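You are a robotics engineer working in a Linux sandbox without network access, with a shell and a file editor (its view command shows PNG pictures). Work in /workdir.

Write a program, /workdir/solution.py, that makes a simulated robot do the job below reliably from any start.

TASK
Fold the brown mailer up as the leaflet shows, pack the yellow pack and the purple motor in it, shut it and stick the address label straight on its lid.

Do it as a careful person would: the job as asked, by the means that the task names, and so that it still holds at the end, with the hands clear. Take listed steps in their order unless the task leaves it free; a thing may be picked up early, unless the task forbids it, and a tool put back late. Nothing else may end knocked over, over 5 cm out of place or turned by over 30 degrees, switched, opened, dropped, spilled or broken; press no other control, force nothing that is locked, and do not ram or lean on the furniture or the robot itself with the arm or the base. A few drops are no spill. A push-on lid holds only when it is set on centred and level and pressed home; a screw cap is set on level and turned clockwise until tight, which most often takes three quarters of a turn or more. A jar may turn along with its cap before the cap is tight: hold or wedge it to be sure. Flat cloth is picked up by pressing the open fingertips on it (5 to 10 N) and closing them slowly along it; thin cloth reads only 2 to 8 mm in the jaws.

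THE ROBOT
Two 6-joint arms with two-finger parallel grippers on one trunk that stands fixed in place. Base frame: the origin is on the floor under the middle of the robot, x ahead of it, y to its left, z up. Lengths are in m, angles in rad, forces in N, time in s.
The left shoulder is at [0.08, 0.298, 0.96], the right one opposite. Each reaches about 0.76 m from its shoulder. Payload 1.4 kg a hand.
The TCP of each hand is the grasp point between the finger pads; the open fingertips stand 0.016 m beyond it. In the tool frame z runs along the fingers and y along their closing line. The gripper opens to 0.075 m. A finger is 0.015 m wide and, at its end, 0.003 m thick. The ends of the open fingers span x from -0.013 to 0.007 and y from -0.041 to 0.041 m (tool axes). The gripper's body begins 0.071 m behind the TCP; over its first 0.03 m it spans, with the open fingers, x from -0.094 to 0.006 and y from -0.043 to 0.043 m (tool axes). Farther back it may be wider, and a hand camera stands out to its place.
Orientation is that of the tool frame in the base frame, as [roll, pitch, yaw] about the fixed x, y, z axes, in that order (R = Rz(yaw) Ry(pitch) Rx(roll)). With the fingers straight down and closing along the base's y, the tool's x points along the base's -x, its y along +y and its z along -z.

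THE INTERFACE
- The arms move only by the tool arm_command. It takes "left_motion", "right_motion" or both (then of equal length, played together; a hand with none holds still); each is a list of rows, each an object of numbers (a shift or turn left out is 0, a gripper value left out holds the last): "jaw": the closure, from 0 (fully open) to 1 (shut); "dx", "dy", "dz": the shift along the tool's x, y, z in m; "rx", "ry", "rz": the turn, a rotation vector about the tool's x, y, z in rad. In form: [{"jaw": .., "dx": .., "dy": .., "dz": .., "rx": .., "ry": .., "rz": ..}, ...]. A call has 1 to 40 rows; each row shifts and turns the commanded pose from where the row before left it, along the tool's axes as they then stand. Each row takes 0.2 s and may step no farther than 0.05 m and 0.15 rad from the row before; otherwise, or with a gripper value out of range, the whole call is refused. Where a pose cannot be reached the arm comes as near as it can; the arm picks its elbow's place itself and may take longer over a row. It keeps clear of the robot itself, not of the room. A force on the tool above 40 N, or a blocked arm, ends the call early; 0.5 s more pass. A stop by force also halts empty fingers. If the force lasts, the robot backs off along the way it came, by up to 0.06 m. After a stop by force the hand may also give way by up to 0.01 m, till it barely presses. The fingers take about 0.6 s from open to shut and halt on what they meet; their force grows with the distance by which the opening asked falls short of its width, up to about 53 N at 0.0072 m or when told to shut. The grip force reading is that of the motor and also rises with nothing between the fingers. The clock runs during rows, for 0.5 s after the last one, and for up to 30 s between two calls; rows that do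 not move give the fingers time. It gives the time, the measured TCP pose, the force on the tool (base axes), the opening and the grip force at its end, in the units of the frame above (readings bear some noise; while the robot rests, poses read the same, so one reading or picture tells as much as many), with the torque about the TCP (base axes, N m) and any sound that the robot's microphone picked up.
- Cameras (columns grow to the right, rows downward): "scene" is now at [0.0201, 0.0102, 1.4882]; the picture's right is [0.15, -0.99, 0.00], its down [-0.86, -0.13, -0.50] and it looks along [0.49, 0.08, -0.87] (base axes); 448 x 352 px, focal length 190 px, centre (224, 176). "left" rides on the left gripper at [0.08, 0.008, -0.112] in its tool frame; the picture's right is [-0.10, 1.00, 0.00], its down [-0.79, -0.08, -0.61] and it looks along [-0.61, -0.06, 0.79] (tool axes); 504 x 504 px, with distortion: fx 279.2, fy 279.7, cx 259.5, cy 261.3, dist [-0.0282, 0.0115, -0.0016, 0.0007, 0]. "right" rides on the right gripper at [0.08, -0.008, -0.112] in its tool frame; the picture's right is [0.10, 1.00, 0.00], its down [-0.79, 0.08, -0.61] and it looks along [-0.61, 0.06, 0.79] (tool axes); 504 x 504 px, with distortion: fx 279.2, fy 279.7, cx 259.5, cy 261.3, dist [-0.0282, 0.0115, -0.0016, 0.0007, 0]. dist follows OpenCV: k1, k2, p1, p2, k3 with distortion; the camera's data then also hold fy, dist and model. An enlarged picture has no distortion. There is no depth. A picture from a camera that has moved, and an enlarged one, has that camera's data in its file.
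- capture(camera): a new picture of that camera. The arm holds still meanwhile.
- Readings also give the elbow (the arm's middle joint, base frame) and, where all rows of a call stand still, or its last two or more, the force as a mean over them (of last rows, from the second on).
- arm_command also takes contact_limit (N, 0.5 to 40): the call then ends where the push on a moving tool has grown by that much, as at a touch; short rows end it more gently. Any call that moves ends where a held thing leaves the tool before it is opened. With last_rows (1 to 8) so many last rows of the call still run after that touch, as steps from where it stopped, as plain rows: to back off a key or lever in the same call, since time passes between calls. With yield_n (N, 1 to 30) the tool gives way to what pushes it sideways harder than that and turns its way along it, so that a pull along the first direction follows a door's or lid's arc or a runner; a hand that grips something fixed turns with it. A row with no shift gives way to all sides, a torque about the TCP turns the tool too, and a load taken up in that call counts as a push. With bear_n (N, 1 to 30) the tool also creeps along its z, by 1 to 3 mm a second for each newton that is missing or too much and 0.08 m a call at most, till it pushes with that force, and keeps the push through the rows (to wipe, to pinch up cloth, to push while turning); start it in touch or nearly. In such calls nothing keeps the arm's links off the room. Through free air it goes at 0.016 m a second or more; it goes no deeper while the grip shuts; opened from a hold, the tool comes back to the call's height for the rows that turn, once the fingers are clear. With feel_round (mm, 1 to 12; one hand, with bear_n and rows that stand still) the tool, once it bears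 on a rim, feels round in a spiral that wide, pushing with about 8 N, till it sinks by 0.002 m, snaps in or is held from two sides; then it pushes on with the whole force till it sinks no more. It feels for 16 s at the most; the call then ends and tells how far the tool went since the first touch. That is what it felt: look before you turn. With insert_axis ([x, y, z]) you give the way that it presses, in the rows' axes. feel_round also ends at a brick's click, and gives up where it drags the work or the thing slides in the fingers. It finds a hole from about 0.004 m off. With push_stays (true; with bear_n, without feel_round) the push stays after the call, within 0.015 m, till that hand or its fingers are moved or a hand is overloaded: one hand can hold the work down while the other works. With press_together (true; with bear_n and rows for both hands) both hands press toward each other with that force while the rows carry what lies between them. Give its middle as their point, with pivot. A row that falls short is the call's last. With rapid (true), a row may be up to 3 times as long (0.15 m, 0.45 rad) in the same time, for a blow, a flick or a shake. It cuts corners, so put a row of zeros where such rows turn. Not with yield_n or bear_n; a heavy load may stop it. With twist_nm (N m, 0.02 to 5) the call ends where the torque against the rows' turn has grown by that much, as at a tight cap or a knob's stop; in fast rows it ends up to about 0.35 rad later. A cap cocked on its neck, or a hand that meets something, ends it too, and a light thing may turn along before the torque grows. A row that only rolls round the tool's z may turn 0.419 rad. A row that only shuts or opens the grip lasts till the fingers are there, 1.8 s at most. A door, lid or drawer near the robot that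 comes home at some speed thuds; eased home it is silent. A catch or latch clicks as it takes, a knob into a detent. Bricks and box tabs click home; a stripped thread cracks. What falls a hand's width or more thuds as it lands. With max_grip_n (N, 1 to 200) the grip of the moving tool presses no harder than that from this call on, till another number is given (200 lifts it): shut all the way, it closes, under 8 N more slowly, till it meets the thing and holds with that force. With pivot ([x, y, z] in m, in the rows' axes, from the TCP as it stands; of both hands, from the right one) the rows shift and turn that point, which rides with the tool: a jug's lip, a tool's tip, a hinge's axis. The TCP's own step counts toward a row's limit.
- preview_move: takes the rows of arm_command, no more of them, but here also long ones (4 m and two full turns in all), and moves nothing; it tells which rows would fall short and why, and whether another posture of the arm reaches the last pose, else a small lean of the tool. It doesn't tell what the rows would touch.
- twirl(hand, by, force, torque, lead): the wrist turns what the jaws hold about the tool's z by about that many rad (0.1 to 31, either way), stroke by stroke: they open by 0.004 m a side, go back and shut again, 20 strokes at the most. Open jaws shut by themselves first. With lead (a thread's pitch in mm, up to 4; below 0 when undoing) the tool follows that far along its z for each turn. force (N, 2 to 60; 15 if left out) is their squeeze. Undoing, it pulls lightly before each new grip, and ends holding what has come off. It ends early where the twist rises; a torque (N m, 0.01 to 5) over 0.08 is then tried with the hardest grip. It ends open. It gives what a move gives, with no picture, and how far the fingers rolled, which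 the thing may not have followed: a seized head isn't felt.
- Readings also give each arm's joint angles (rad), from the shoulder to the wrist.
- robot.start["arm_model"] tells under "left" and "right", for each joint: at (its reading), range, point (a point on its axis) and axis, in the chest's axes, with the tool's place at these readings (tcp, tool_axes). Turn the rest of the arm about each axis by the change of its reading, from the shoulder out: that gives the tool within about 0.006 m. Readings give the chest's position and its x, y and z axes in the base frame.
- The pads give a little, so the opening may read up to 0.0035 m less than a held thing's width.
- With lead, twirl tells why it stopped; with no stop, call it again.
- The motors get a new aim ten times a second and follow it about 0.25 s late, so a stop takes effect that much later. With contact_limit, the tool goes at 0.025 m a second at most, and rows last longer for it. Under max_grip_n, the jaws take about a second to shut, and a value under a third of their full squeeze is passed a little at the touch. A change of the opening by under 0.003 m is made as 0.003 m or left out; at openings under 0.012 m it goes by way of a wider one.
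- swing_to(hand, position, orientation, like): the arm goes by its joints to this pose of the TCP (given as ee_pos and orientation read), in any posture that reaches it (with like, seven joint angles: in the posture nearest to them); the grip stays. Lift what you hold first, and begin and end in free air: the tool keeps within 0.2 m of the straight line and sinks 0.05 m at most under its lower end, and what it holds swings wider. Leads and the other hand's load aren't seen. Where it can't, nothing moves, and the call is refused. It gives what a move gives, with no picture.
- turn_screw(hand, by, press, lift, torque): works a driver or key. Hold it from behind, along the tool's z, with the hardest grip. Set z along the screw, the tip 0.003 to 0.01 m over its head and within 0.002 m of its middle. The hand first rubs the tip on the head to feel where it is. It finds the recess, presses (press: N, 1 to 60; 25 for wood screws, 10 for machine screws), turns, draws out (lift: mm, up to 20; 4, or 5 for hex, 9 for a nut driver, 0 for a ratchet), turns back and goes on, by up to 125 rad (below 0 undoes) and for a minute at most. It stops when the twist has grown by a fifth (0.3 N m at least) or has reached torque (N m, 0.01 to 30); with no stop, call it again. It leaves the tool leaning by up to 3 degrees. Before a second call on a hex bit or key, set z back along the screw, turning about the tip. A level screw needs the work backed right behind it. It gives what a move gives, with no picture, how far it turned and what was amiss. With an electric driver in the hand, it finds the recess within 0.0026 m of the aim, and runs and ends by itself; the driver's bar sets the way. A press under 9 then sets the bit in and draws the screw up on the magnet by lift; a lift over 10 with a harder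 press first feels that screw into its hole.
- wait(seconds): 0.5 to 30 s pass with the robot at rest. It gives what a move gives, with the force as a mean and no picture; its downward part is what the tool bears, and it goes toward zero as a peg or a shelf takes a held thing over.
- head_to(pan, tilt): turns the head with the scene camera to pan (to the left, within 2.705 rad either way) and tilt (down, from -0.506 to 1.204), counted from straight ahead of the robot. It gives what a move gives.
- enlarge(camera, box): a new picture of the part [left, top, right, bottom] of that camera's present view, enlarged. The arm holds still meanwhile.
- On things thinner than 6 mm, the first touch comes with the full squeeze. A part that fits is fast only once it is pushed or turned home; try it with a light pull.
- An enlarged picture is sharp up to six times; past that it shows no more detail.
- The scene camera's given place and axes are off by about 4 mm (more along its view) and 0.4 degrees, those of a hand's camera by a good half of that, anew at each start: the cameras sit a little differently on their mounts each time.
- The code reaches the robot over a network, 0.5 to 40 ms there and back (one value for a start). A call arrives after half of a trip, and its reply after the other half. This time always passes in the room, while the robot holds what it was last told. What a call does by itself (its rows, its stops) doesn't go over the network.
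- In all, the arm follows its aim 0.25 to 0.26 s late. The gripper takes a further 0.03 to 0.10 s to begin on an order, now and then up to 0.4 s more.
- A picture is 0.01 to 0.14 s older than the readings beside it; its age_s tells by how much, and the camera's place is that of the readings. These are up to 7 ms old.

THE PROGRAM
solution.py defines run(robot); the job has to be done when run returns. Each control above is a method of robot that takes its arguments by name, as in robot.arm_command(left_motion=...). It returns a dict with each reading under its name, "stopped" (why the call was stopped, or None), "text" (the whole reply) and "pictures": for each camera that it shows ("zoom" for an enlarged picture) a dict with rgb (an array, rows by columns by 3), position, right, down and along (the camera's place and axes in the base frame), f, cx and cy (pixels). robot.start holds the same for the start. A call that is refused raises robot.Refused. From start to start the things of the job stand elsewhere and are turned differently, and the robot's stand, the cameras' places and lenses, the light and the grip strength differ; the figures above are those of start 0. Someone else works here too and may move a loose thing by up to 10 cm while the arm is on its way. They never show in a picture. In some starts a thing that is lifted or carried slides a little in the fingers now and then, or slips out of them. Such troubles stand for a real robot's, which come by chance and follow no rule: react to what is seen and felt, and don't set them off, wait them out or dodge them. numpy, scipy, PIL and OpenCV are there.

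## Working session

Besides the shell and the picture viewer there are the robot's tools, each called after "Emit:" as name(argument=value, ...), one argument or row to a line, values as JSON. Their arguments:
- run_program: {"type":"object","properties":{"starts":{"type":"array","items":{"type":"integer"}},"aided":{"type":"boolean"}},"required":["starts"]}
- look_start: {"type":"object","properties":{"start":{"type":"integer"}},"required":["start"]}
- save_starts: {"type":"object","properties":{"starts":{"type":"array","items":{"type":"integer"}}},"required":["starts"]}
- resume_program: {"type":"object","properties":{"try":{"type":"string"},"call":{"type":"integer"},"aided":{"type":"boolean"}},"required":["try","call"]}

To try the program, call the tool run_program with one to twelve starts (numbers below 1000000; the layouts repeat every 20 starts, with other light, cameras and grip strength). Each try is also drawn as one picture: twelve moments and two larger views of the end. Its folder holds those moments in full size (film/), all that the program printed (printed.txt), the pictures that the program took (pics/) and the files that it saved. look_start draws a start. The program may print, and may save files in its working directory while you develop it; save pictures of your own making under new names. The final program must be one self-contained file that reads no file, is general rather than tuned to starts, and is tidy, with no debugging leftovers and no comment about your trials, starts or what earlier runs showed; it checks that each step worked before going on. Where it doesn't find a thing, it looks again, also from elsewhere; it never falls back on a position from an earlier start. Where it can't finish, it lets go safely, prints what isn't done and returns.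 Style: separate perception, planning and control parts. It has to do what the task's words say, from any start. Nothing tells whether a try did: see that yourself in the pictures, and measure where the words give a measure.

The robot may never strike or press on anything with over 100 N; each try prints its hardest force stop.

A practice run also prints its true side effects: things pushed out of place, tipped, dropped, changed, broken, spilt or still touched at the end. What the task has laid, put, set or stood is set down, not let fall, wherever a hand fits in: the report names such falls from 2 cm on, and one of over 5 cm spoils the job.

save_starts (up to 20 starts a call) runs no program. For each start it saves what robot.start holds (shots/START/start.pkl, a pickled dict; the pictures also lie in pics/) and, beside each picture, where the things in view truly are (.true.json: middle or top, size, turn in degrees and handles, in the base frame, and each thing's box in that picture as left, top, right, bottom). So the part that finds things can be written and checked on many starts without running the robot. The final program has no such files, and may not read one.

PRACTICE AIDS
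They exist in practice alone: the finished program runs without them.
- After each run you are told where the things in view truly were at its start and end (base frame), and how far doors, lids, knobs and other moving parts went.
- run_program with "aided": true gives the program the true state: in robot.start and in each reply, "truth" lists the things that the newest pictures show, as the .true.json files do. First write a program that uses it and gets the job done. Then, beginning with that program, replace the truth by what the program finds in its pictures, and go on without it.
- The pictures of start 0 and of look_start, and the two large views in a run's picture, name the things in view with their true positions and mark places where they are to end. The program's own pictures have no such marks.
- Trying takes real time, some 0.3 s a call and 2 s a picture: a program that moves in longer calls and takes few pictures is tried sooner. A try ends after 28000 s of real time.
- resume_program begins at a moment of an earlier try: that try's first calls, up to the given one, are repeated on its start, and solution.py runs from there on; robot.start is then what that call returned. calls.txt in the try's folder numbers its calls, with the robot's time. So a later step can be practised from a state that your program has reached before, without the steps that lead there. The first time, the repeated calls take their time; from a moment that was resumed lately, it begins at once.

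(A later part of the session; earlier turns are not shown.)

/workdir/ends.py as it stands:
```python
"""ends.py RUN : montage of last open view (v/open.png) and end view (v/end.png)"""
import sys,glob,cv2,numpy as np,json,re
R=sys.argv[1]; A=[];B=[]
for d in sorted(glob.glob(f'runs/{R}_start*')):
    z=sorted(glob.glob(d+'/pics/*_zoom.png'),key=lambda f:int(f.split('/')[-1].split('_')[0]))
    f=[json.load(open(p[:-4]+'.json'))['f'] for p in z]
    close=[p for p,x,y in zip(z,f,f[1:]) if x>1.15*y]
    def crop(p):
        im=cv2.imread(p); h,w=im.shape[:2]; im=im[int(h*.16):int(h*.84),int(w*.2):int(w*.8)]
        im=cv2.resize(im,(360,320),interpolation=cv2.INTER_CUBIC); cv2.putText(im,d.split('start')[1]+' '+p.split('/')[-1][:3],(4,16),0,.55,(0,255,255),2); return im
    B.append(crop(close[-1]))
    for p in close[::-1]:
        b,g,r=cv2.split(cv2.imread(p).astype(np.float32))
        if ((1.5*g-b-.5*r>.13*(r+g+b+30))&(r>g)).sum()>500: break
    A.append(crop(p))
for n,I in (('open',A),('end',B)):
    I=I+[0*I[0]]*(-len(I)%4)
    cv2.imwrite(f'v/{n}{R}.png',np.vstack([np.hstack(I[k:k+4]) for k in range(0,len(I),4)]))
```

View /workdir/v/open096.png

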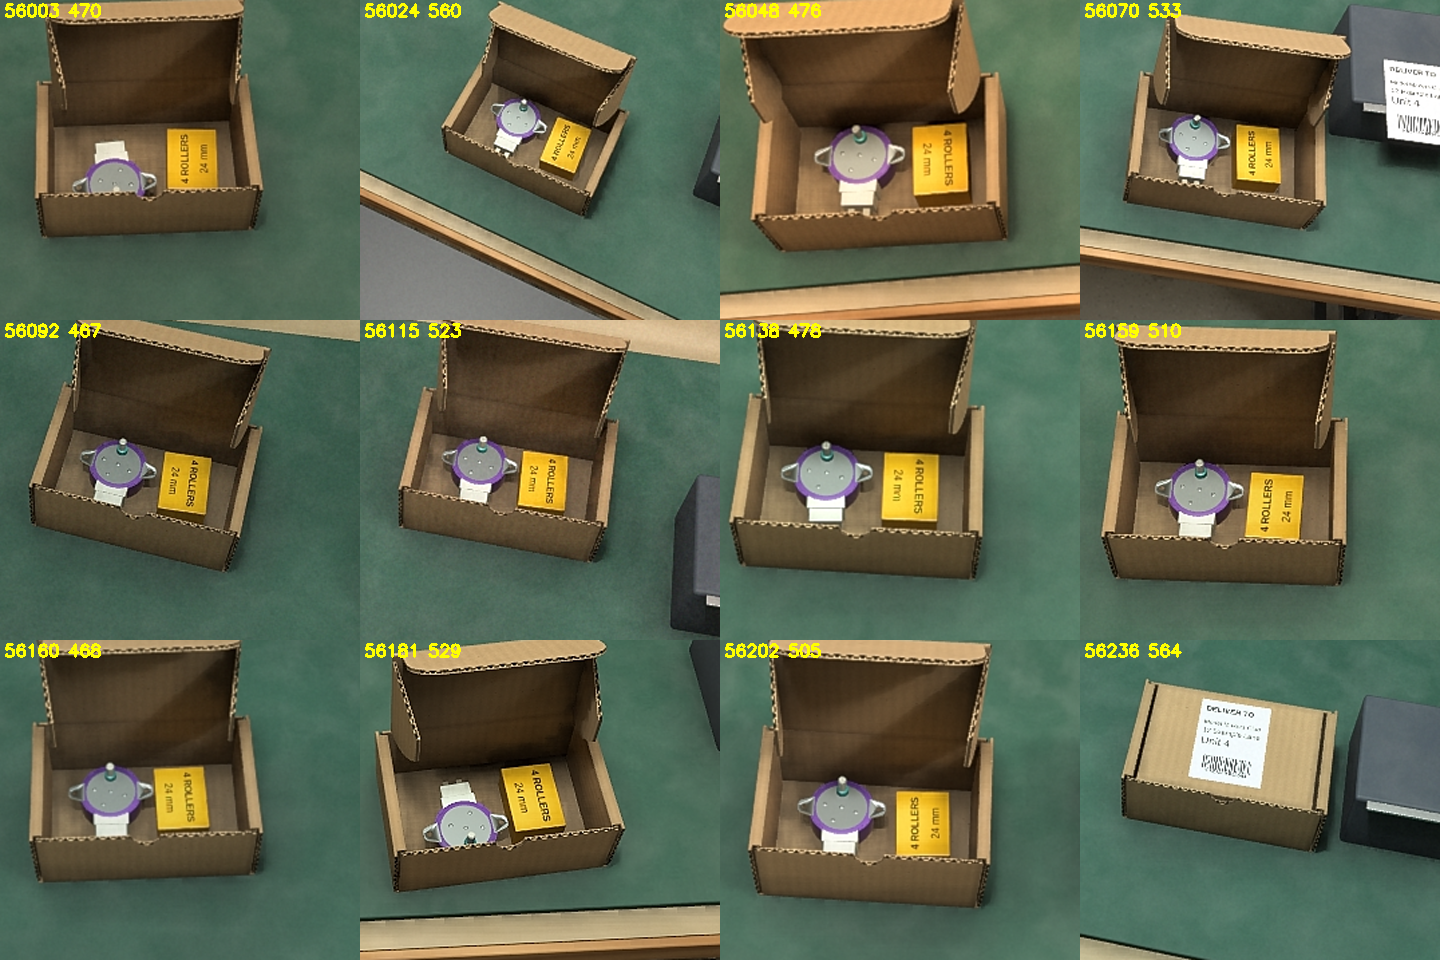

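View /workdir/v/end096.png

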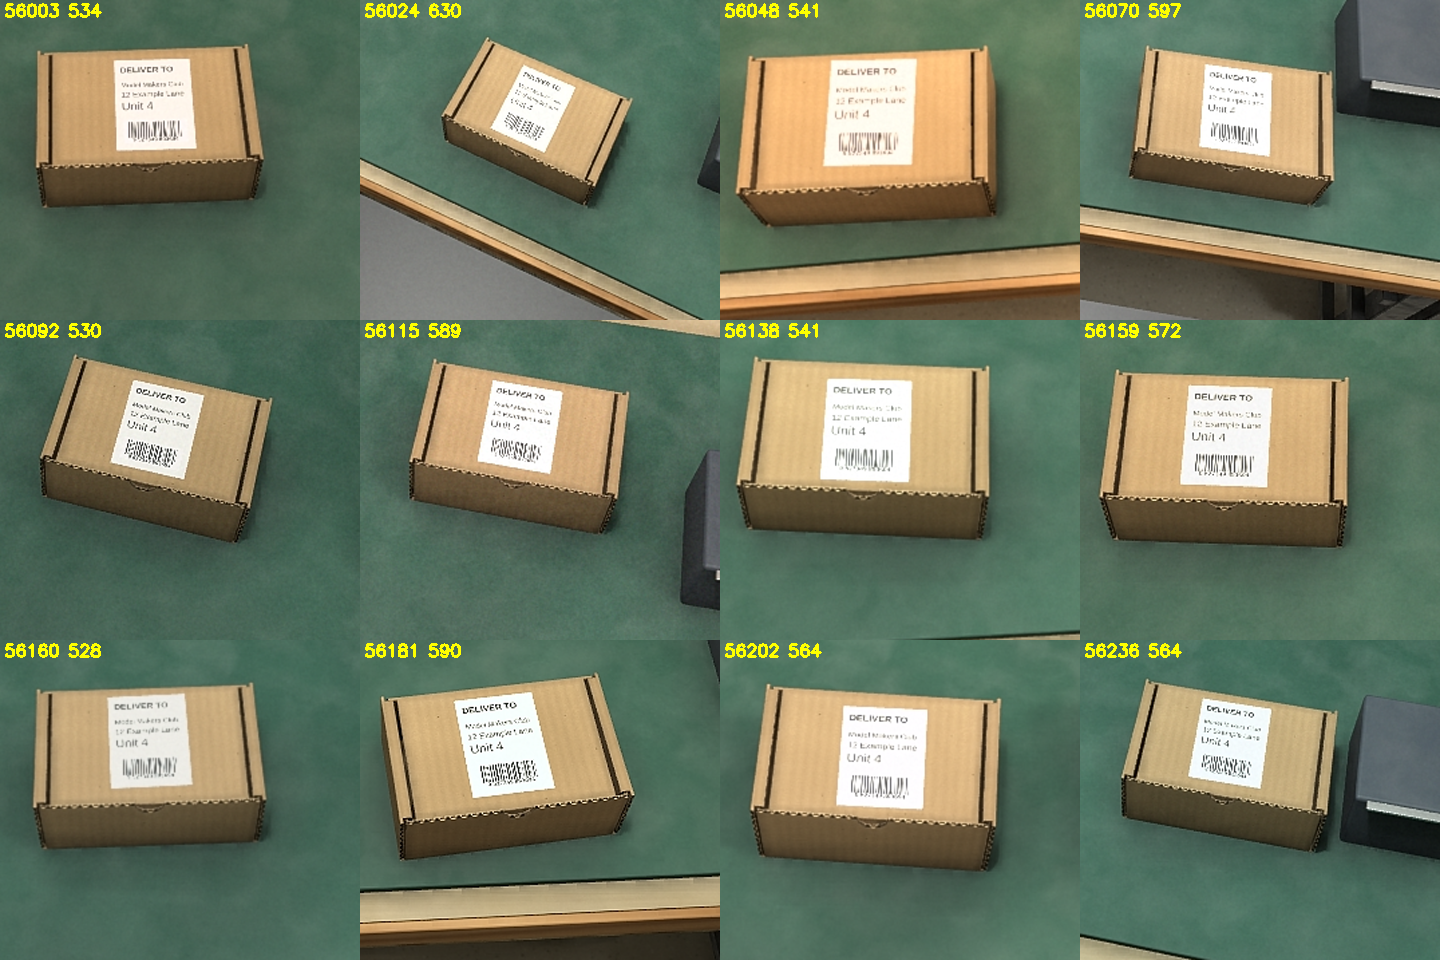

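```bash
cd /workdir && sed -i 's/b,g,r=cv2.split(cv2.imread(p).astype(np.float32))/b,g,r=cv2.split(crop(p)[60:260,60:300].astype(np.float32))/' ends.py && python ends.py 096 && python -c "
import cv2
im=cv2.imread('v/open096.png'); cv2.imwrite('v/a.png',im[640:,1080:])"
```

```text
(no output)
```

View /workdir/v/a.png

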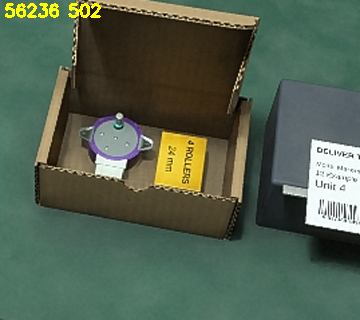

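Emit:
run_program(
  starts=[57005,57026,57047,57069,57091,57113,57134,57157,613402,738216,281930,904484],
)

```text
start 57005: the program ran to its end; ended at 1095 s after 520 calls; force stops 0; side effects: none; picture: runs/097_start57005/film.png
truly, at the start (base frame, m): brown mailer middle [0.429, 0.019, 0.75], turned -107.0 degrees; yellow pack middle [0.436, 0.324, 0.762], turned 61.0 degrees; brown mailer inside top [0.433, 0.018, 0.752], turned -107.0 degrees; purple motor middle [0.647, 0.181, 0.767], turned -150.0 degrees; address label middle [0.461, -0.306, 0.824], turned -90.0 degrees; brown mailer left front ear middle [0.38, 0.141, 0.75], turned to -0.0 degrees (shut 90.0, open 0.0); brown mailer right front ear middle [0.321, -0.055, 0.75], turned to -0.0 degrees (shut 90.0, open 0.0); brown mailer left wall top middle [0.473, 0.165, 0.75], turned to -0.0 degrees (shut 90.0, open 0.0); brown mailer left inner wall middle [0.483, 0.198, 0.75], turned to -0.0 degrees (shut 90.0, open 0.0); brown mailer left outer wall middle [0.462, 0.13, 0.75], turned to -0.0 degrees (shut 90.0, open 0.0); brown mailer front wall middle [0.349, 0.043, 0.75], turned to 0.0 degrees (shut 90.0, open 0.0); brown mailer right wall top middle [0.386, -0.126, 0.75], turned to -0.0 degrees (shut 90.0, open 0.0); brown mailer right outer wall middle [0.396, -0.092, 0.75], turned to 0.0 degrees (shut 90.0, open 0.0); brown mailer right inner wall middle [0.376, -0.16, 0.75], turned to -0.0 degrees (shut 90.0, open 0.0); brown mailer left back ear middle [0.538, 0.094, 0.75], turned to 0.0 degrees (shut 90.0, open 0.0); brown mailer right back ear middle [0.479, -0.103, 0.75], turned to 0.0 degrees (shut 90.0, open 0.0)
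truly, at the end (base frame, m): brown mailer middle [0.448, -0.011, 0.75], turned -95.0 degrees; purple motor middle [0.45, 0.014, 0.77], turned 177.0 degrees; address label middle [0.453, -0.014, 0.815], turned -94.0 degrees; label feeder middle [0.504, -0.305, 0.786], turned -90.0 degrees
truly, parts that move: brown mailer left front ear turns from 90 (shut) to 0 (open) degrees: -0 at the start, -16.1 to 169.3 on the way, 89.4 at the end; brown mailer right front ear turns from 90 (shut) to 0 (open) degrees: -0 at the start, -16.1 to 167.6 on the way, 89.5 at the end; brown mailer left wall top turns from 90 (shut) to 0 (open) degrees: -0 at the start, -0.1 to 98.1 on the way, 90.6 at the end; brown mailer left inner wall turns from 90 (shut) to 0 (open) degrees: -0 at the start, -0 to 111.7 on the way, 88.8 at the end; brown mailer left outer wall turns from 90 (shut) to 0 (open) degrees: -0 at the start, -0 to 90.4 on the way, 89.6 at the end; brown mailer front wall turns from 90 (shut) to 0 (open) degrees: 0 at the start, 0 to 142.2 on the way, 89.2 at the end; brown mailer right wall top turns from 90 (shut) to 0 (open) degrees: -0 at the start, -0 to 98.1 on the way, 89.9 at the end; brown mailer right outer wall turns from 90 (shut) to 0 (open) degrees: 0 at the start, 0 to 90.4 on the way, 89.6 at the end
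The mailer is packed, shut and labelled.

start 57026: the program ran to its end; ended at 1058 s after 486 calls; force stops 0; side effects: none; picture: runs/097_start57026/film.png
truly, at the start (base frame, m): brown mailer middle [0.463, 0.009, 0.75], turned -90.0 degrees; yellow pack middle [0.546, 0.196, 0.762], turned 177.0 degrees; brown mailer inside top [0.467, 0.009, 0.752], turned -90.0 degrees; purple motor middle [0.432, 0.369, 0.767], turned 90.0 degrees; address label middle [0.467, -0.306, 0.824], turned -90.0 degrees; brown mailer right front ear middle [0.381, -0.094, 0.75], turned to -0.0 degrees (shut 90.0, open 0.0); brown mailer left front ear middle [0.38, 0.111, 0.75], turned to -0.0 degrees (shut 90.0, open 0.0); brown mailer left inner wall middle [0.463, 0.196, 0.75], turned to -0.0 degrees (shut 90.0, open 0.0); brown mailer left wall top middle [0.463, 0.161, 0.75], turned to -0.0 degrees (shut 90.0, open 0.0); brown mailer left outer wall middle [0.463, 0.125, 0.75], turned to -0.0 degrees (shut 90.0, open 0.0); brown mailer front wall middle [0.38, 0.009, 0.75], turned to 0.0 degrees (shut 90.0, open 0.0); brown mailer right outer wall middle [0.463, -0.107, 0.75], turned to 0.0 degrees (shut 90.0, open 0.0); brown mailer right wall top middle [0.463, -0.143, 0.75], turned to -0.0 degrees (shut 90.0, open 0.0); brown mailer right inner wall middle [0.464, -0.178, 0.75], turned to -0.0 degrees (shut 90.0, open 0.0); brown mailer left back ear middle [0.546, 0.112, 0.75], turned to 0.0 degrees (shut 90.0, open 0.0); brown mailer right back ear middle [0.546, -0.094, 0.75], turned to 0.0 degrees (shut 90.0, open 0.0)
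truly, at the end (base frame, m): brown mailer middle [0.448, -0.014, 0.75], turned -95.0 degrees; purple motor middle [0.453, 0.013, 0.77], turned 175.0 degrees; address label middle [0.451, -0.013, 0.815], turned -95.0 degrees; label feeder middle [0.51, -0.306, 0.786], turned -90.0 degrees; brown mailer right wall top middle [0.441, -0.094, 0.816], turned to 90.0 degrees (shut 90.0, open 0.0)
truly, parts that move: brown mailer right front ear turns from 90 (shut) to 0 (open) degrees: -0 at the start, -15 to 170 on the way, 89.4 at the end; brown mailer left front ear turns from 90 (shut) to 0 (open) degrees: -0 at the start, -15 to 164.1 on the way, 89.4 at the end; brown mailer left inner wall turns from 90 (shut) to 0 (open) degrees: -0 at the start, -0 to 110.3 on the way, 89.1 at the end; brown mailer left wall top turns from 90 (shut) to 0 (open) degrees: -0 at the start, -0.4 to 98.2 on the way, 90.2 at the end; brown mailer left outer wall turns from 90 (shut) to 0 (open) degrees: -0 at the start, -0 to 90.4 on the way, 89.6 at the end; brown mailer front wall turns from 90 (shut) to 0 (open) degrees: 0 at the start, -0.2 to 142.2 on the way, 89.2 at the end; brown mailer right outer wall turns from 90 (shut) to 0 (open) degrees: 0 at the start, 0 to 90.4 on the way, 89.6 at the end; brown mailer right wall top turns from 90 (shut) to 0 (open) degrees: -0 at the start, -0 to 98.2 on the way, 90 at the end
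The mailer is packed, shut and labelled.

start 57047: the program ran to its end; ended at 1084 s after 489 calls; force stops 0; side effects: none; picture: runs/097_start57047/film.png
truly, at the start (base frame, m): brown mailer middle [0.466, 0.07, 0.75], turned -90.0 degrees; yellow pack middle [0.629, 0.262, 0.762], turned 38.0 degrees; brown mailer inside top [0.47, 0.07, 0.752], turned -90.0 degrees; purple motor middle [0.402, 0.332, 0.767], turned -21.0 degrees; address label middle [0.469, -0.245, 0.824], turned -90.0 degrees; brown mailer left front ear middle [0.384, 0.173, 0.75], turned to -0.0 degrees (shut 90.0, open 0.0); brown mailer left wall top middle [0.466, 0.222, 0.75], turned to -0.0 degrees (shut 90.0, open 0.0); brown mailer left inner wall middle [0.466, 0.257, 0.75], turned to -0.0 degrees (shut 90.0, open 0.0); brown mailer right front ear middle [0.384, -0.032, 0.75], turned to -0.0 degrees (shut 90.0, open 0.0); brown mailer left outer wall middle [0.466, 0.186, 0.75], turned to -0.0 degrees (shut 90.0, open 0.0); brown mailer front wall middle [0.383, 0.07, 0.75], turned to 0.0 degrees (shut 90.0, open 0.0); brown mailer right outer wall middle [0.466, -0.046, 0.75], turned to 0.0 degrees (shut 90.0, open 0.0); brown mailer left back ear middle [0.549, 0.173, 0.75], turned to 0.0 degrees (shut 90.0, open 0.0); brown mailer right wall top middle [0.466, -0.082, 0.75], turned to -0.0 degrees (shut 90.0, open 0.0); brown mailer right inner wall middle [0.466, -0.117, 0.75], turned to -0.0 degrees (shut 90.0, open 0.0); parcel board middle [0.541, 0.07, 0.744], turned -90.0 degrees
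truly, at the end (base frame, m): brown mailer middle [0.448, 0.008, 0.75], turned -83.0 degrees; purple motor middle [0.438, 0.033, 0.77], turned 10.0 degrees; address label middle [0.448, 0.008, 0.815], turned -82.0 degrees; label feeder middle [0.513, -0.245, 0.786], turned -90.0 degrees; model lighthouse middle [0.64, -0.66, 0.866], turned -90.0 degrees; teal platter middle [0.64, -0.66, 0.814], turned -90.0 degrees
truly, parts that move: brown mailer left front ear turns from 90 (shut) to 0 (open) degrees: -0 at the start, -12.9 to 172 on the way, 89.5 at the end; brown mailer left wall top turns from 90 (shut) to 0 (open) degrees: -0 at the start, -0.2 to 98.2 on the way, 92.1 at the end; brown mailer left inner wall turns from 90 (shut) to 0 (open) degrees: -0 at the start, -0 to 109.1 on the way, 87.2 at the end; brown mailer right front ear turns from 90 (shut) to 0 (open) degrees: -0 at the start, -12.9 to 163.3 on the way, 89.4 at the end; brown mailer left outer wall turns from 90 (shut) to 0 (open) degrees: -0 at the start, -0 to 90.4 on the way, 89.6 at the end; brown mailer front wall turns from 90 (shut) to 0 (open) degrees: 0 at the start, 0 to 141.2 on the way, 89.2 at the end; brown mailer right outer wall turns from 90 (shut) to 0 (open) degrees: 0 at the start, 0 to 90.4 on the way, 89.6 at the end; brown mailer left back ear turns from 90 (shut) to 0 (open) degrees: 0 at the start, -34.8 to 160 on the way, 89.5 at the end
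The mailer is packed, shut and labelled.

start 57069: the program ran to its end; ended at 1044 s after 489 calls; force stops 0; side effects: none; picture: runs/097_start57069/film.png
truly, at the start (base frame, m): brown mailer middle [0.363, 0.134, 0.75], turned -89.0 degrees; yellow pack middle [0.534, 0.344, 0.762], turned -34.0 degrees; brown mailer inside top [0.367, 0.134, 0.752], turned -89.0 degrees; purple motor middle [0.433, 0.469, 0.767], turned 104.0 degrees; address label middle [0.369, -0.181, 0.824], turned -89.0 degrees; brown mailer right front ear middle [0.281, 0.03, 0.75], turned to -0.0 degrees (shut 90.0, open 0.0); brown mailer right outer wall middle [0.364, 0.018, 0.75], turned to 0.0 degrees (shut 90.0, open 0.0); brown mailer right wall top middle [0.364, -0.018, 0.75], turned to -0.0 degrees (shut 90.0, open 0.0); brown mailer front wall middle [0.279, 0.133, 0.75], turned to 0.0 degrees (shut 90.0, open 0.0); brown mailer right inner wall middle [0.364, -0.053, 0.75], turned to -0.0 degrees (shut 90.0, open 0.0); brown mailer left inner wall middle [0.361, 0.321, 0.75], turned to -0.0 degrees (shut 90.0, open 0.0); brown mailer left wall top middle [0.361, 0.286, 0.75], turned to -0.0 degrees (shut 90.0, open 0.0); brown mailer left outer wall middle [0.362, 0.25, 0.75], turned to -0.0 degrees (shut 90.0, open 0.0); brown mailer left front ear middle [0.279, 0.236, 0.75], turned to -0.0 degrees (shut 90.0, open 0.0); brown mailer right back ear middle [0.446, 0.032, 0.75], turned to 0.0 degrees (shut 90.0, open 0.0); parcel board middle [0.438, 0.134, 0.744], turned -89.0 degrees
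truly, at the end (base frame, m): purple motor middle [0.331, 0.115, 0.77], turned 179.0 degrees; address label middle [0.333, 0.092, 0.815], turned -91.0 degrees; model lighthouse middle [0.54, -0.61, 0.866], turned -90.0 degrees; teal platter middle [0.54, -0.61, 0.814], turned -90.0 degrees; label feeder middle [0.412, -0.181, 0.786], turned -89.0 degrees; brown mailer left wall top middle [0.33, 0.169, 0.815], turned to 90.4 degrees (shut 90.0, open 0.0); brown mailer left outer wall middle [0.33, 0.172, 0.783], turned to 89.6 degrees (shut 90.0, open 0.0); brown mailer left inner wall middle [0.33, 0.165, 0.784], turned to 89.0 degrees (shut 90.0, open 0.0)
truly, parts that move: brown mailer right front ear turns from 90 (shut) to 0 (open) degrees: -0 at the start, -13.5 to 168.3 on the way, 89.4 at the end; brown mailer right outer wall turns from 90 (shut) to 0 (open) degrees: 0 at the start, 0 to 90.4 on the way, 89.6 at the end; brown mailer right wall top turns from 90 (shut) to 0 (open) degrees: -0 at the start, -0 to 98.1 on the way, 91.7 at the end; brown mailer front wall turns from 90 (shut) to 0 (open) degrees: 0 at the start, 0 to 141.4 on the way, 89.2 at the end; brown mailer right inner wall turns from 90 (shut) to 0 (open) degrees: -0 at the start, -0 to 110.1 on the way, 87.7 at the end; brown mailer left inner wall turns from 90 (shut) to 0 (open) degrees: -0 at the start, -0 to 108.4 on the way, 89 at the end; brown mailer left wall top turns from 90 (shut) to 0 (open) degrees: -0 at the start, -0.3 to 98.2 on the way, 90.4 at the end; brown mailer left outer wall turns from 90 (shut) to 0 (open) degrees: -0 at the start, -0 to 90.4 on the way, 89.6 at the end
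The mailer is packed, shut and labelled.

start 57091: the program ran to its end; ended at 966 s after 461 calls; force stops 0; side effects: none; picture: runs/097_start57091/film.png
truly, at the start (base frame, m): brown mailer middle [0.462, 0.04, 0.75], turned -84.0 degrees; yellow pack middle [0.586, 0.347, 0.762], turned -10.0 degrees; brown mailer inside top [0.466, 0.04, 0.752], turned -84.0 degrees; purple motor middle [0.441, 0.371, 0.767], turned 5.0 degrees; address label middle [0.456, -0.301, 0.824], turned -90.0 degrees; brown mailer right front ear middle [0.391, -0.071, 0.75], turned to -0.0 degrees (shut 90.0, open 0.0); brown mailer front wall middle [0.379, 0.031, 0.75], turned to 0.0 degrees (shut 90.0, open 0.0); brown mailer right outer wall middle [0.474, -0.076, 0.75], turned to 0.0 degrees (shut 90.0, open 0.0); brown mailer right wall top middle [0.478, -0.111, 0.75], turned to -0.0 degrees (shut 90.0, open 0.0); brown mailer right inner wall middle [0.482, -0.146, 0.75], turned to -0.0 degrees (shut 90.0, open 0.0); brown mailer left front ear middle [0.369, 0.133, 0.75], turned to -0.0 degrees (shut 90.0, open 0.0); brown mailer left inner wall middle [0.442, 0.225, 0.75], turned to -0.0 degrees (shut 90.0, open 0.0); brown mailer left wall top middle [0.446, 0.191, 0.75], turned to -0.0 degrees (shut 90.0, open 0.0); brown mailer left outer wall middle [0.45, 0.155, 0.75], turned to -0.0 degrees (shut 90.0, open 0.0); label feeder middle [0.499, -0.301, 0.786], turned -90.0 degrees; brown mailer right back ear middle [0.555, -0.054, 0.75], turned to 0.0 degrees (shut 90.0, open 0.0)
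truly, at the end (base frame, m): purple motor middle [0.464, 0.008, 0.77], turned -5.0 degrees; address label middle [0.464, -0.018, 0.815], turned -94.0 degrees; label feeder middle [0.499, -0.301, 0.786], turned -90.0 degrees
truly, parts that move: brown mailer right front ear turns from 90 (shut) to 0 (open) degrees: -0 at the start, -13.3 to 163.2 on the way, 89.4 at the end; brown mailer front wall turns from 90 (shut) to 0 (open) degrees: 0 at the start, 0 to 141.3 on the way, 89.2 at the end; brown mailer right outer wall turns from 90 (shut) to 0 (open) degrees: 0 at the start, 0 to 90.4 on the way, 89.6 at the end; brown mailer right wall top turns from 90 (shut) to 0 (open) degrees: -0 at the start, -0.4 to 98.2 on the way, 89.9 at the end; brown mailer right inner wall turns from 90 (shut) to 0 (open) degrees: -0 at the start, -0 to 112 on the way, 89.5 at the end; brown mailer left front ear turns from 90 (shut) to 0 (open) degrees: -0 at the start, -13.3 to 163.5 on the way, 89.5 at the end; brown mailer left inner wall turns from 90 (shut) to 0 (open) degrees: -0 at the start, -0 to 112.3 on the way, 86.9 at the end; brown mailer left wall top turns from 90 (shut) to 0 (open) degrees: -0 at the start, -0 to 98 on the way, 92.5 at the end
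The mailer is packed, shut and labelled.

start 57113: the program ran to its end; ended at 1198 s after 551 calls; force stops 0; side effects: none; picture: runs/097_start57113/film.png
truly, at the start (base frame, m): brown mailer middle [0.415, 0.14, 0.75], turned -90.0 degrees; yellow pack middle [0.622, 0.441, 0.762], turned 162.0 degrees; brown mailer inside top [0.419, 0.14, 0.752], turned -90.0 degrees; purple motor middle [0.524, 0.321, 0.767], turned -22.0 degrees; address label middle [0.418, -0.175, 0.824], turned -90.0 degrees; brown mailer right front ear middle [0.332, 0.037, 0.75], turned to -0.0 degrees (shut 90.0, open 0.0); brown mailer right wall top middle [0.415, -0.012, 0.75], turned to -0.0 degrees (shut 90.0, open 0.0); brown mailer right outer wall middle [0.415, 0.024, 0.75], turned to 0.0 degrees (shut 90.0, open 0.0); brown mailer right inner wall middle [0.415, -0.047, 0.75], turned to -0.0 degrees (shut 90.0, open 0.0); brown mailer front wall middle [0.331, 0.14, 0.75], turned to 0.0 degrees (shut 90.0, open 0.0); brown mailer left front ear middle [0.332, 0.243, 0.75], turned to -0.0 degrees (shut 90.0, open 0.0); brown mailer left outer wall middle [0.415, 0.256, 0.75], turned to -0.0 degrees (shut 90.0, open 0.0); brown mailer left wall top middle [0.415, 0.292, 0.75], turned to -0.0 degrees (shut 90.0, open 0.0); brown mailer left inner wall middle [0.415, 0.327, 0.75], turned to -0.0 degrees (shut 90.0, open 0.0); brown mailer right back ear middle [0.498, 0.037, 0.75], turned to 0.0 degrees (shut 90.0, open 0.0); label feeder middle [0.461, -0.175, 0.786], turned -90.0 degrees
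truly, at the end (base frame, m): brown mailer middle [0.371, 0.024, 0.75], turned -81.0 degrees; purple motor middle [0.36, 0.047, 0.77], turned 12.0 degrees; address label middle [0.373, 0.022, 0.815], turned -81.0 degrees; model lighthouse middle [0.59, -0.61, 0.866], turned -90.0 degrees; teal platter middle [0.59, -0.61, 0.814], turned -90.0 degrees; label feeder middle [0.461, -0.175, 0.786], turned -90.0 degrees
truly, parts that move: brown mailer right front ear turns from 90 (shut) to 0 (open) degrees: -0 at the start, -12.7 to 170.1 on the way, 89.4 at the end; brown mailer right wall top turns from 90 (shut) to 0 (open) degrees: -0 at the start, -0 to 98.1 on the way, 89.7 at the end; brown mailer right outer wall turns from 90 (shut) to 0 (open) degrees: 0 at the start, 0 to 90.4 on the way, 89.6 at the end; brown mailer right inner wall turns from 90 (shut) to 0 (open) degrees: -0 at the start, -0 to 113 on the way, 89.6 at the end; brown mailer front wall turns from 90 (shut) to 0 (open) degrees: 0 at the start, 0 to 141.1 on the way, 89.2 at the end; brown mailer left front ear turns from 90 (shut) to 0 (open) degrees: -0 at the start, -12.7 to 172 on the way, 89.4 at the end; brown mailer left outer wall turns from 90 (shut) to 0 (open) degrees: -0 at the start, -0 to 90.4 on the way, 89.6 at the end; brown mailer left wall top turns from 90 (shut) to 0 (open) degrees: -0 at the start, -0.3 to 98.1 on the way, 91.1 at the end
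The mailer is packed, shut and labelled.

start 57134: the program ran to its end; ended at 1109 s after 520 calls; force stops 0; side effects: none; picture: runs/097_start57134/film.png
truly, at the start (base frame, m): brown mailer middle [0.462, -0.015, 0.75], turned -90.0 degrees; yellow pack middle [0.548, 0.306, 0.762], turned 172.0 degrees; brown mailer inside top [0.466, -0.015, 0.752], turned -90.0 degrees; purple motor middle [0.434, 0.329, 0.767], turned 100.0 degrees; address label middle [0.468, -0.33, 0.824], turned -90.0 degrees; brown mailer left front ear middle [0.379, 0.087, 0.75], turned to -0.0 degrees (shut 90.0, open 0.0); brown mailer left wall top middle [0.461, 0.136, 0.75], turned to -0.0 degrees (shut 90.0, open 0.0); brown mailer left inner wall middle [0.461, 0.171, 0.75], turned to -0.0 degrees (shut 90.0, open 0.0); brown mailer left outer wall middle [0.461, 0.101, 0.75], turned to -0.0 degrees (shut 90.0, open 0.0); brown mailer front wall middle [0.379, -0.016, 0.75], turned to 0.0 degrees (shut 90.0, open 0.0); brown mailer right front ear middle [0.381, -0.119, 0.75], turned to -0.0 degrees (shut 90.0, open 0.0); brown mailer left back ear middle [0.544, 0.088, 0.75], turned to 0.0 degrees (shut 90.0, open 0.0); brown mailer right outer wall middle [0.463, -0.131, 0.75], turned to 0.0 degrees (shut 90.0, open 0.0); brown mailer right wall top middle [0.464, -0.167, 0.75], turned to -0.0 degrees (shut 90.0, open 0.0); brown mailer right inner wall middle [0.464, -0.202, 0.75], turned to -0.0 degrees (shut 90.0, open 0.0); parcel board middle [0.537, -0.015, 0.744], turned -90.0 degrees
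truly, at the end (base frame, m): brown mailer middle [0.412, 0.117, 0.75], turned -95.0 degrees; brown mailer inside top [0.416, 0.117, 0.752], turned -95.0 degrees; purple motor middle [0.414, 0.144, 0.77], turned 176.0 degrees; address label middle [0.412, 0.114, 0.815], turned -96.0 degrees; label feeder middle [0.511, -0.33, 0.786], turned -90.0 degrees; brown mailer left wall top middle [0.419, 0.197, 0.816], turned to 90.3 degrees (shut 90.0, open 0.0); brown mailer left outer wall middle [0.419, 0.201, 0.783], turned to 89.6 degrees (shut 90.0, open 0.0); brown mailer left inner wall middle [0.418, 0.193, 0.784], turned to 89.1 degrees (shut 90.0, open 0.0); brown mailer left lid wing middle [0.419, 0.184, 0.79], turned to 101.4 degrees (shut 90.0, open 0.0)
truly, parts that move: brown mailer left front ear turns from 90 (shut) to 0 (open) degrees: -0 at the start, -10.8 to 169 on the way, 89.4 at the end; brown mailer left wall top turns from 90 (shut) to 0 (open) degrees: -0 at the start, -0.8 to 98.1 on the way, 90.3 at the end; brown mailer left inner wall turns from 90 (shut) to 0 (open) degrees: -0 at the start, -0 to 110.8 on the way, 89.1 at the end; brown mailer left outer wall turns from 90 (shut) to 0 (open) degrees: -0 at the start, -0 to 90.4 on the way, 89.6 at the end; brown mailer front wall turns from 90 (shut) to 0 (open) degrees: 0 at the start, 0 to 140.2 on the way, 89.2 at the end; brown mailer right front ear turns from 90 (shut) to 0 (open) degrees: -0 at the start, -10.8 to 165.7 on the way, 89.4 at the end; brown mailer left back ear turns from 90 (shut) to 0 (open) degrees: 0 at the start, -56.5 to 165.2 on the way, 89.5 at the end; brown mailer right outer wall turns from 90 (shut) to 0 (open) degrees: 0 at the start, 0 to 90.3 on the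 way, 89.6 at the end
Trouble: a pose is out of reach
The mailer is packed, shut and labelled.

start 57157: the program ran to its end; ended at 1150 s after 534 calls; force stops 0; side effects: none; picture: runs/097_start57157/film.png
truly, at the start (base frame, m): brown mailer middle [0.519, -0.087, 0.75], turned 32.0 degrees; yellow pack middle [0.679, 0.183, 0.762], turned -111.0 degrees; brown mailer inside top [0.517, -0.084, 0.752], turned 32.0 degrees; purple motor middle [0.427, 0.308, 0.767], turned 130.0 degrees; address label middle [0.468, -0.375, 0.824], turned -90.0 degrees; brown mailer tuck flap middle [0.389, 0.121, 0.75], turned to -0.0 degrees (shut 90.0, open 0.0); brown mailer left lid wing middle [0.35, 0.003, 0.75], turned to 0.0 degrees (shut 90.0, open 0.0); brown mailer left inner wall middle [0.361, -0.186, 0.75], turned to -0.0 degrees (shut 90.0, open 0.0); brown mailer lid middle [0.431, 0.054, 0.75], turned to -0.0 degrees (shut 90.0, open 0.0); brown mailer left wall top middle [0.39, -0.168, 0.75], turned to -0.0 degrees (shut 90.0, open 0.0); brown mailer left back ear middle [0.388, -0.072, 0.75], turned to 0.0 degrees (shut 90.0, open 0.0); brown mailer left outer wall middle [0.421, -0.149, 0.75], turned to -0.0 degrees (shut 90.0, open 0.0); brown mailer back wall middle [0.474, -0.016, 0.75], turned to -0.0 degrees (shut 90.0, open 0.0); brown mailer right lid wing middle [0.512, 0.105, 0.75], turned to 0.0 degrees (shut 90.0, open 0.0); brown mailer left front ear middle [0.476, -0.211, 0.75], turned to -0.0 degrees (shut 90.0, open 0.0); brown mailer right back ear middle [0.562, 0.037, 0.75], turned to 0.0 degrees (shut 90.0, open 0.0)
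truly, at the end (base frame, m): purple motor middle [0.444, 0.015, 0.77], turned 176.0 degrees; address label middle [0.445, -0.013, 0.815], turned -94.0 degrees; label feeder middle [0.511, -0.375, 0.786], turned -90.0 degrees
truly, parts that move: brown mailer tuck flap turns from 90 (shut) to 0 (open) degrees: -0 at the start, -1.3 to 115.4 on the way, 88.1 at the end; brown mailer left lid wing turns from 90 (shut) to 0 (open) degrees: 0 at the start, -0.8 to 163.4 on the way, 97.1 at the end; brown mailer left inner wall turns from 90 (shut) to 0 (open) degrees: -0 at the start, -0 to 108 on the way, 88.8 at the end; brown mailer lid turns from 90 (shut) to 0 (open) degrees: -0 at the start, -7.7 to 91.5 on the way, 91.5 at the end; brown mailer left wall top turns from 90 (shut) to 0 (open) degrees: -0 at the start, -0 to 98 on the way, 90.5 at the end; brown mailer left back ear turns from 90 (shut) to 0 (open) degrees: 0 at the start, -44.7 to 161.8 on the way, 89.5 at the end; brown mailer left outer wall turns from 90 (shut) to 0 (open) degrees: -0 at the start, -0 to 90.4 on the way, 89.6 at the end; brown mailer back wall turns from 90 (shut) to 0 (open) degrees: -0 at the start, -0 to 152.5 on the way, 91.1 at the end
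The mailer is packed, shut and labelled.

start 613402: the program ran to its end; ended at 1159 s after 519 calls; force stops 0; side effects: none; picture: runs/097_start613402/film.png
truly, at the start (base frame, m): brown mailer middle [0.483, 0.034, 0.75], turned 43.0 degrees; yellow pack middle [0.574, 0.303, 0.762], turned -67.0 degrees; brown mailer inside top [0.481, 0.037, 0.752], turned 43.0 degrees; purple motor middle [0.33, 0.331, 0.767], turned 87.0 degrees; address label middle [0.416, -0.242, 0.824], turned -90.0 degrees; brown mailer tuck flap middle [0.316, 0.213, 0.75], turned to -0.0 degrees (shut 90.0, open 0.0); brown mailer lid middle [0.37, 0.156, 0.75], turned to -0.0 degrees (shut 90.0, open 0.0); brown mailer right lid wing middle [0.44, 0.221, 0.75], turned to 0.0 degrees (shut 90.0, open 0.0); brown mailer left lid wing middle [0.3, 0.09, 0.75], turned to 0.0 degrees (shut 90.0, open 0.0); brown mailer back wall middle [0.426, 0.096, 0.75], turned to -0.0 degrees (shut 90.0, open 0.0); brown mailer left inner wall middle [0.347, -0.094, 0.75], turned to -0.0 degrees (shut 90.0, open 0.0); brown mailer left wall top middle [0.373, -0.07, 0.75], turned to -0.0 degrees (shut 90.0, open 0.0); brown mailer right back ear middle [0.502, 0.164, 0.75], turned to 0.0 degrees (shut 90.0, open 0.0); brown mailer left back ear middle [0.352, 0.024, 0.75], turned to 0.0 degrees (shut 90.0, open 0.0); brown mailer left outer wall middle [0.399, -0.045, 0.75], turned to -0.0 degrees (shut 90.0, open 0.0); parcel board middle [0.487, 0.073, 0.744], turned -90.0 degrees
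truly, at the end (base frame, m): purple motor middle [0.458, 0.013, 0.77], turned 171.0 degrees; address label middle [0.453, -0.014, 0.815], turned -96.0 degrees; label feeder middle [0.459, -0.242, 0.786], turned -90.0 degrees; model lighthouse middle [0.59, -0.71, 0.866], turned -90.0 degrees; teal platter middle [0.59, -0.71, 0.814], turned -90.0 degrees
truly, parts that move: brown mailer tuck flap turns from 90 (shut) to 0 (open) degrees: -0 at the start, -1.7 to 115.2 on the way, 88.1 at the end; brown mailer lid turns from 90 (shut) to 0 (open) degrees: -0 at the start, -7.1 to 91.5 on the way, 91.5 at the end; brown mailer right lid wing turns from 90 (shut) to 0 (open) degrees: 0 at the start, 0 to 166.3 on the way, 98.7 at the end; brown mailer left lid wing turns from 90 (shut) to 0 (open) degrees: 0 at the start, -2.2 to 165.2 on the way, 98 at the end; brown mailer back wall turns from 90 (shut) to 0 (open) degrees: -0 at the start, -0 to 155 on the way, 91.2 at the end; brown mailer left inner wall turns from 90 (shut) to 0 (open) degrees: -0 at the start, -0 to 111.1 on the way, 88.1 at the end; brown mailer left wall top turns from 90 (shut) to 0 (open) degrees: -0 at the start, -0.3 to 98.2 on the way, 91.2 at the end; brown mailer right back ear turns from 90 (shut) to 0 (open) degrees: 0 at the start, -54 to 153.6 on the way, 89.5 at the end
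The mailer is packed, shut and labelled.

start 738216: the program ran to its end; ended at 1095 s after 504 calls; force stops 0; side effects: none; picture: runs/097_start738216/film.png
truly, at the start (base frame, m): brown mailer middle [0.463, 0.169, 0.75], turned -91.0 degrees; yellow pack middle [0.624, 0.355, 0.762], turned -179.0 degrees; brown mailer inside top [0.467, 0.169, 0.752], turned -91.0 degrees; purple motor middle [0.509, 0.501, 0.767], turned -86.0 degrees; address label middle [0.463, -0.146, 0.824], turned -91.0 degrees; brown mailer right front ear middle [0.379, 0.068, 0.75], turned to -0.0 degrees (shut 90.0, open 0.0); brown mailer left front ear middle [0.381, 0.273, 0.75], turned to -0.0 degrees (shut 90.0, open 0.0); brown mailer front wall middle [0.379, 0.17, 0.75], turned to 0.0 degrees (shut 90.0, open 0.0); brown mailer right wall top middle [0.462, 0.018, 0.75], turned to -0.0 degrees (shut 90.0, open 0.0); brown mailer right outer wall middle [0.462, 0.053, 0.75], turned to 0.0 degrees (shut 90.0, open 0.0); brown mailer right inner wall middle [0.461, -0.017, 0.75], turned to -0.0 degrees (shut 90.0, open 0.0); brown mailer left wall top middle [0.464, 0.321, 0.75], turned to -0.0 degrees (shut 90.0, open 0.0); brown mailer left outer wall middle [0.464, 0.285, 0.75], turned to -0.0 degrees (shut 90.0, open 0.0); brown mailer left inner wall middle [0.465, 0.356, 0.75], turned to -0.0 degrees (shut 90.0, open 0.0); label feeder middle [0.506, -0.146, 0.786], turned -91.0 degrees; brown mailer right back ear middle [0.545, 0.066, 0.75], turned to 0.0 degrees (shut 90.0, open 0.0)
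truly, at the end (base frame, m): purple motor middle [0.494, 0.048, 0.77], turned 179.0 degrees; address label middle [0.492, 0.019, 0.815], turned -90.0 degrees; model lighthouse middle [0.64, -0.61, 0.866], turned -90.0 degrees; teal platter middle [0.64, -0.61, 0.814], turned -90.0 degrees; label feeder middle [0.506, -0.146, 0.786], turned -91.0 degrees
truly, parts that move: brown mailer right front ear turns from 90 (shut) to 0 (open) degrees: -0 at the start, -12.9 to 166.3 on the way, 89.4 at the end; brown mailer left front ear turns from 90 (shut) to 0 (open) degrees: -0 at the start, -12.9 to 170.3 on the way, 89.5 at the end; brown mailer front wall turns from 90 (shut) to 0 (open) degrees: 0 at the start, -0.1 to 141 on the way, 89.2 at the end; brown mailer right wall top turns from 90 (shut) to 0 (open) degrees: -0 at the start, -0 to 98.2 on the way, 90.1 at the end; brown mailer right outer wall turns from 90 (shut) to 0 (open) degrees: 0 at the start, -0.5 to 90.3 on the way, 89.6 at the end; brown mailer right inner wall turns from 90 (shut) to 0 (open) degrees: -0 at the start, -0 to 111.7 on the way, 89.2 at the end; brown mailer left wall top turns from 90 (shut) to 0 (open) degrees: -0 at the start, -0.3 to 98.2 on the way, 91.4 at the end; brown mailer left outer wall turns from 90 (shut) to 0 (open) degrees: -0 at the start, -0 to 90.4 on the way, 89.6 at the end
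The mailer is packed, shut and labelled.

start 281930: the program ran to its end; ended at 1322 s after 599 calls; force stops 0; side effects: none; picture: runs/097_start281930/film.png
truly, at the start (base frame, m): brown mailer middle [0.478, 0.103, 0.75], turned -151.0 degrees; yellow pack middle [0.351, 0.312, 0.762], turned 62.0 degrees; brown mailer inside top [0.48, 0.1, 0.752], turned -151.0 degrees; purple motor middle [0.451, 0.385, 0.767], turned 141.0 degrees; address label middle [0.412, -0.273, 0.824], turned -90.0 degrees; brown mailer right inner wall middle [0.314, 0.014, 0.75], turned to -0.0 degrees (shut 90.0, open 0.0); brown mailer right wall top middle [0.345, 0.03, 0.75], turned to -0.0 degrees (shut 90.0, open 0.0); brown mailer right outer wall middle [0.377, 0.048, 0.75], turned to 0.0 degrees (shut 90.0, open 0.0); brown mailer right back ear middle [0.428, -0.018, 0.75], turned to 0.0 degrees (shut 90.0, open 0.0); brown mailer right front ear middle [0.349, 0.126, 0.75], turned to -0.0 degrees (shut 90.0, open 0.0); brown mailer right lid wing middle [0.474, -0.088, 0.75], turned to 0.0 degrees (shut 90.0, open 0.0); brown mailer front wall middle [0.438, 0.177, 0.75], turned to 0.0 degrees (shut 90.0, open 0.0); parcel board middle [0.483, 0.042, 0.744], turned -90.0 degrees; label feeder middle [0.455, -0.273, 0.786], turned -90.0 degrees; brown mailer back wall middle [0.519, 0.029, 0.75], turned to -0.0 degrees (shut 90.0, open 0.0); brown mailer lid middle [0.558, -0.043, 0.75], turned to -0.0 degrees (shut 90.0, open 0.0)
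truly, at the end (base frame, m): brown mailer middle [0.359, 0.129, 0.75], turned -91.0 degrees; brown mailer inside top [0.363, 0.129, 0.752], turned -91.0 degrees; purple motor middle [0.363, 0.156, 0.77], turned 179.0 degrees; address label middle [0.366, 0.12, 0.815], turned -91.0 degrees; label feeder middle [0.455, -0.273, 0.786], turned -90.0 degrees; brown mailer left wall top middle [0.36, 0.21, 0.815], turned to 91.4 degrees (shut 90.0, open 0.0); brown mailer left outer wall middle [0.36, 0.213, 0.783], turned to 89.6 degrees (shut 90.0, open 0.0); brown mailer left inner wall middle [0.36, 0.206, 0.784], turned to 88.0 degrees (shut 90.0, open 0.0); brown mailer left lid wing middle [0.362, 0.197, 0.79], turned to 99.4 degrees (shut 90.0, open 0.0); model lighthouse middle [0.59, -0.71, 0.866], turned -90.0 degrees; teal platter middle [0.59, -0.71, 0.814], turned -90.0 degrees
truly, parts that move: brown mailer right inner wall turns from 90 (shut) to 0 (open) degrees: -0 at the start, -0 to 108.7 on the way, 89.2 at the end; brown mailer right wall top turns from 90 (shut) to 0 (open) degrees: -0 at the start, -0 to 98.5 on the way, 90.2 at the end; brown mailer right outer wall turns from 90 (shut) to 0 (open) degrees: 0 at the start, 0 to 90.4 on the way, 89.6 at the end; brown mailer right back ear turns from 90 (shut) to 0 (open) degrees: 0 at the start, -31.1 to 158.4 on the way, 89.5 at the end; brown mailer right front ear turns from 90 (shut) to 0 (open) degrees: -0 at the start, -13.7 to 164.4 on the way, 89.4 at the end; brown mailer right lid wing turns from 90 (shut) to 0 (open) degrees: 0 at the start, -0.3 to 166.8 on the way, 99.1 at the end; brown mailer front wall turns from 90 (shut) to 0 (open) degrees: 0 at the start, 0 to 141.5 on the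 way, 89.2 at the end; brown mailer back wall turns from 90 (shut) to 0 (open) degrees: -0 at the start, -0 to 149.2 on the way, 91.2 at the end
The mailer is packed, shut and labelled.

start 904484: the program ran to its end; ended at 1143 s after 543 calls; force stops 0; side effects: none; picture: runs/097_start904484/film.png
truly, at the start (base frame, m): brown mailer middle [0.358, 0.193, 0.75], turned -90.0 degrees; yellow pack middle [0.531, 0.51, 0.762], turned 68.0 degrees; brown mailer inside top [0.362, 0.193, 0.752], turned -90.0 degrees; purple motor middle [0.263, 0.405, 0.767], turned 130.0 degrees; address label middle [0.358, -0.122, 0.824], turned -90.0 degrees; brown mailer right front ear middle [0.275, 0.091, 0.75], turned to -0.0 degrees (shut 90.0, open 0.0); brown mailer right wall top middle [0.357, 0.041, 0.75], turned to -0.0 degrees (shut 90.0, open 0.0); brown mailer right inner wall middle [0.356, 0.006, 0.75], turned to -0.0 degrees (shut 90.0, open 0.0); brown mailer right outer wall middle [0.357, 0.077, 0.75], turned to 0.0 degrees (shut 90.0, open 0.0); label feeder middle [0.401, -0.122, 0.786], turned -90.0 degrees; brown mailer front wall middle [0.274, 0.194, 0.75], turned to 0.0 degrees (shut 90.0, open 0.0); brown mailer right back ear middle [0.44, 0.09, 0.75], turned to 0.0 degrees (shut 90.0, open 0.0); brown mailer left front ear middle [0.276, 0.296, 0.75], turned to -0.0 degrees (shut 90.0, open 0.0); brown mailer left outer wall middle [0.359, 0.309, 0.75], turned to -0.0 degrees (shut 90.0, open 0.0); brown mailer left wall top middle [0.359, 0.345, 0.75], turned to -0.0 degrees (shut 90.0, open 0.0); brown mailer left inner wall middle [0.359, 0.38, 0.75], turned to -0.0 degrees (shut 90.0, open 0.0)
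truly, at the end (base frame, m): brown mailer middle [0.446, 0.055, 0.75], turned -81.0 degrees; purple motor middle [0.442, 0.079, 0.77], turned -171.0 degrees; address label middle [0.449, 0.053, 0.815], turned -81.0 degrees; model lighthouse middle [0.54, -0.61, 0.866], turned -90.0 degrees; teal platter middle [0.54, -0.61, 0.814], turned -90.0 degrees; label feeder middle [0.401, -0.122, 0.786], turned -90.0 degrees
truly, parts that move: brown mailer right front ear turns from 90 (shut) to 0 (open) degrees: -0 at the start, -11.3 to 161 on the way, 89.4 at the end; brown mailer right wall top turns from 90 (shut) to 0 (open) degrees: -0 at the start, -0 to 98 on the way, 89.7 at the end; brown mailer right inner wall turns from 90 (shut) to 0 (open) degrees: -0 at the start, -0 to 112.5 on the way, 89.6 at the end; brown mailer right outer wall turns from 90 (shut) to 0 (open) degrees: 0 at the start, 0 to 90.3 on the way, 89.6 at the end; brown mailer front wall turns from 90 (shut) to 0 (open) degrees: 0 at the start, 0 to 140.4 on the way, 89.2 at the end; brown mailer right back ear turns from 90 (shut) to 0 (open) degrees: 0 at the start, -54.4 to 172 on the way, 89.5 at the end; brown mailer left front ear turns from 90 (shut) to 0 (open) degrees: -0 at the start, -11.3 to 171.4 on the way, 89.4 at the end; brown mailer left outer wall turns from 90 (shut) to 0 (open) degrees: -0 at the start, -0 to 90.4 on the way, 89.6 at the end
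The mailer is packed, shut and labelled.
```

```bash
cd /workdir && python ends.py 097 && cmp solution.py runs/097_start57005/solution.py && cmp solution.py runs/096_start56003/solution.py && echo same && cat runs/09[67]_start*/printed.txt | sort | uniq -c
```

```text
same
     24 The mailer is packed, shut and labelled.
      2 Trouble: a pose is out of reach
      1 Trouble: the jaws slid off the lid
      1 Trouble: the pack has been moved
```

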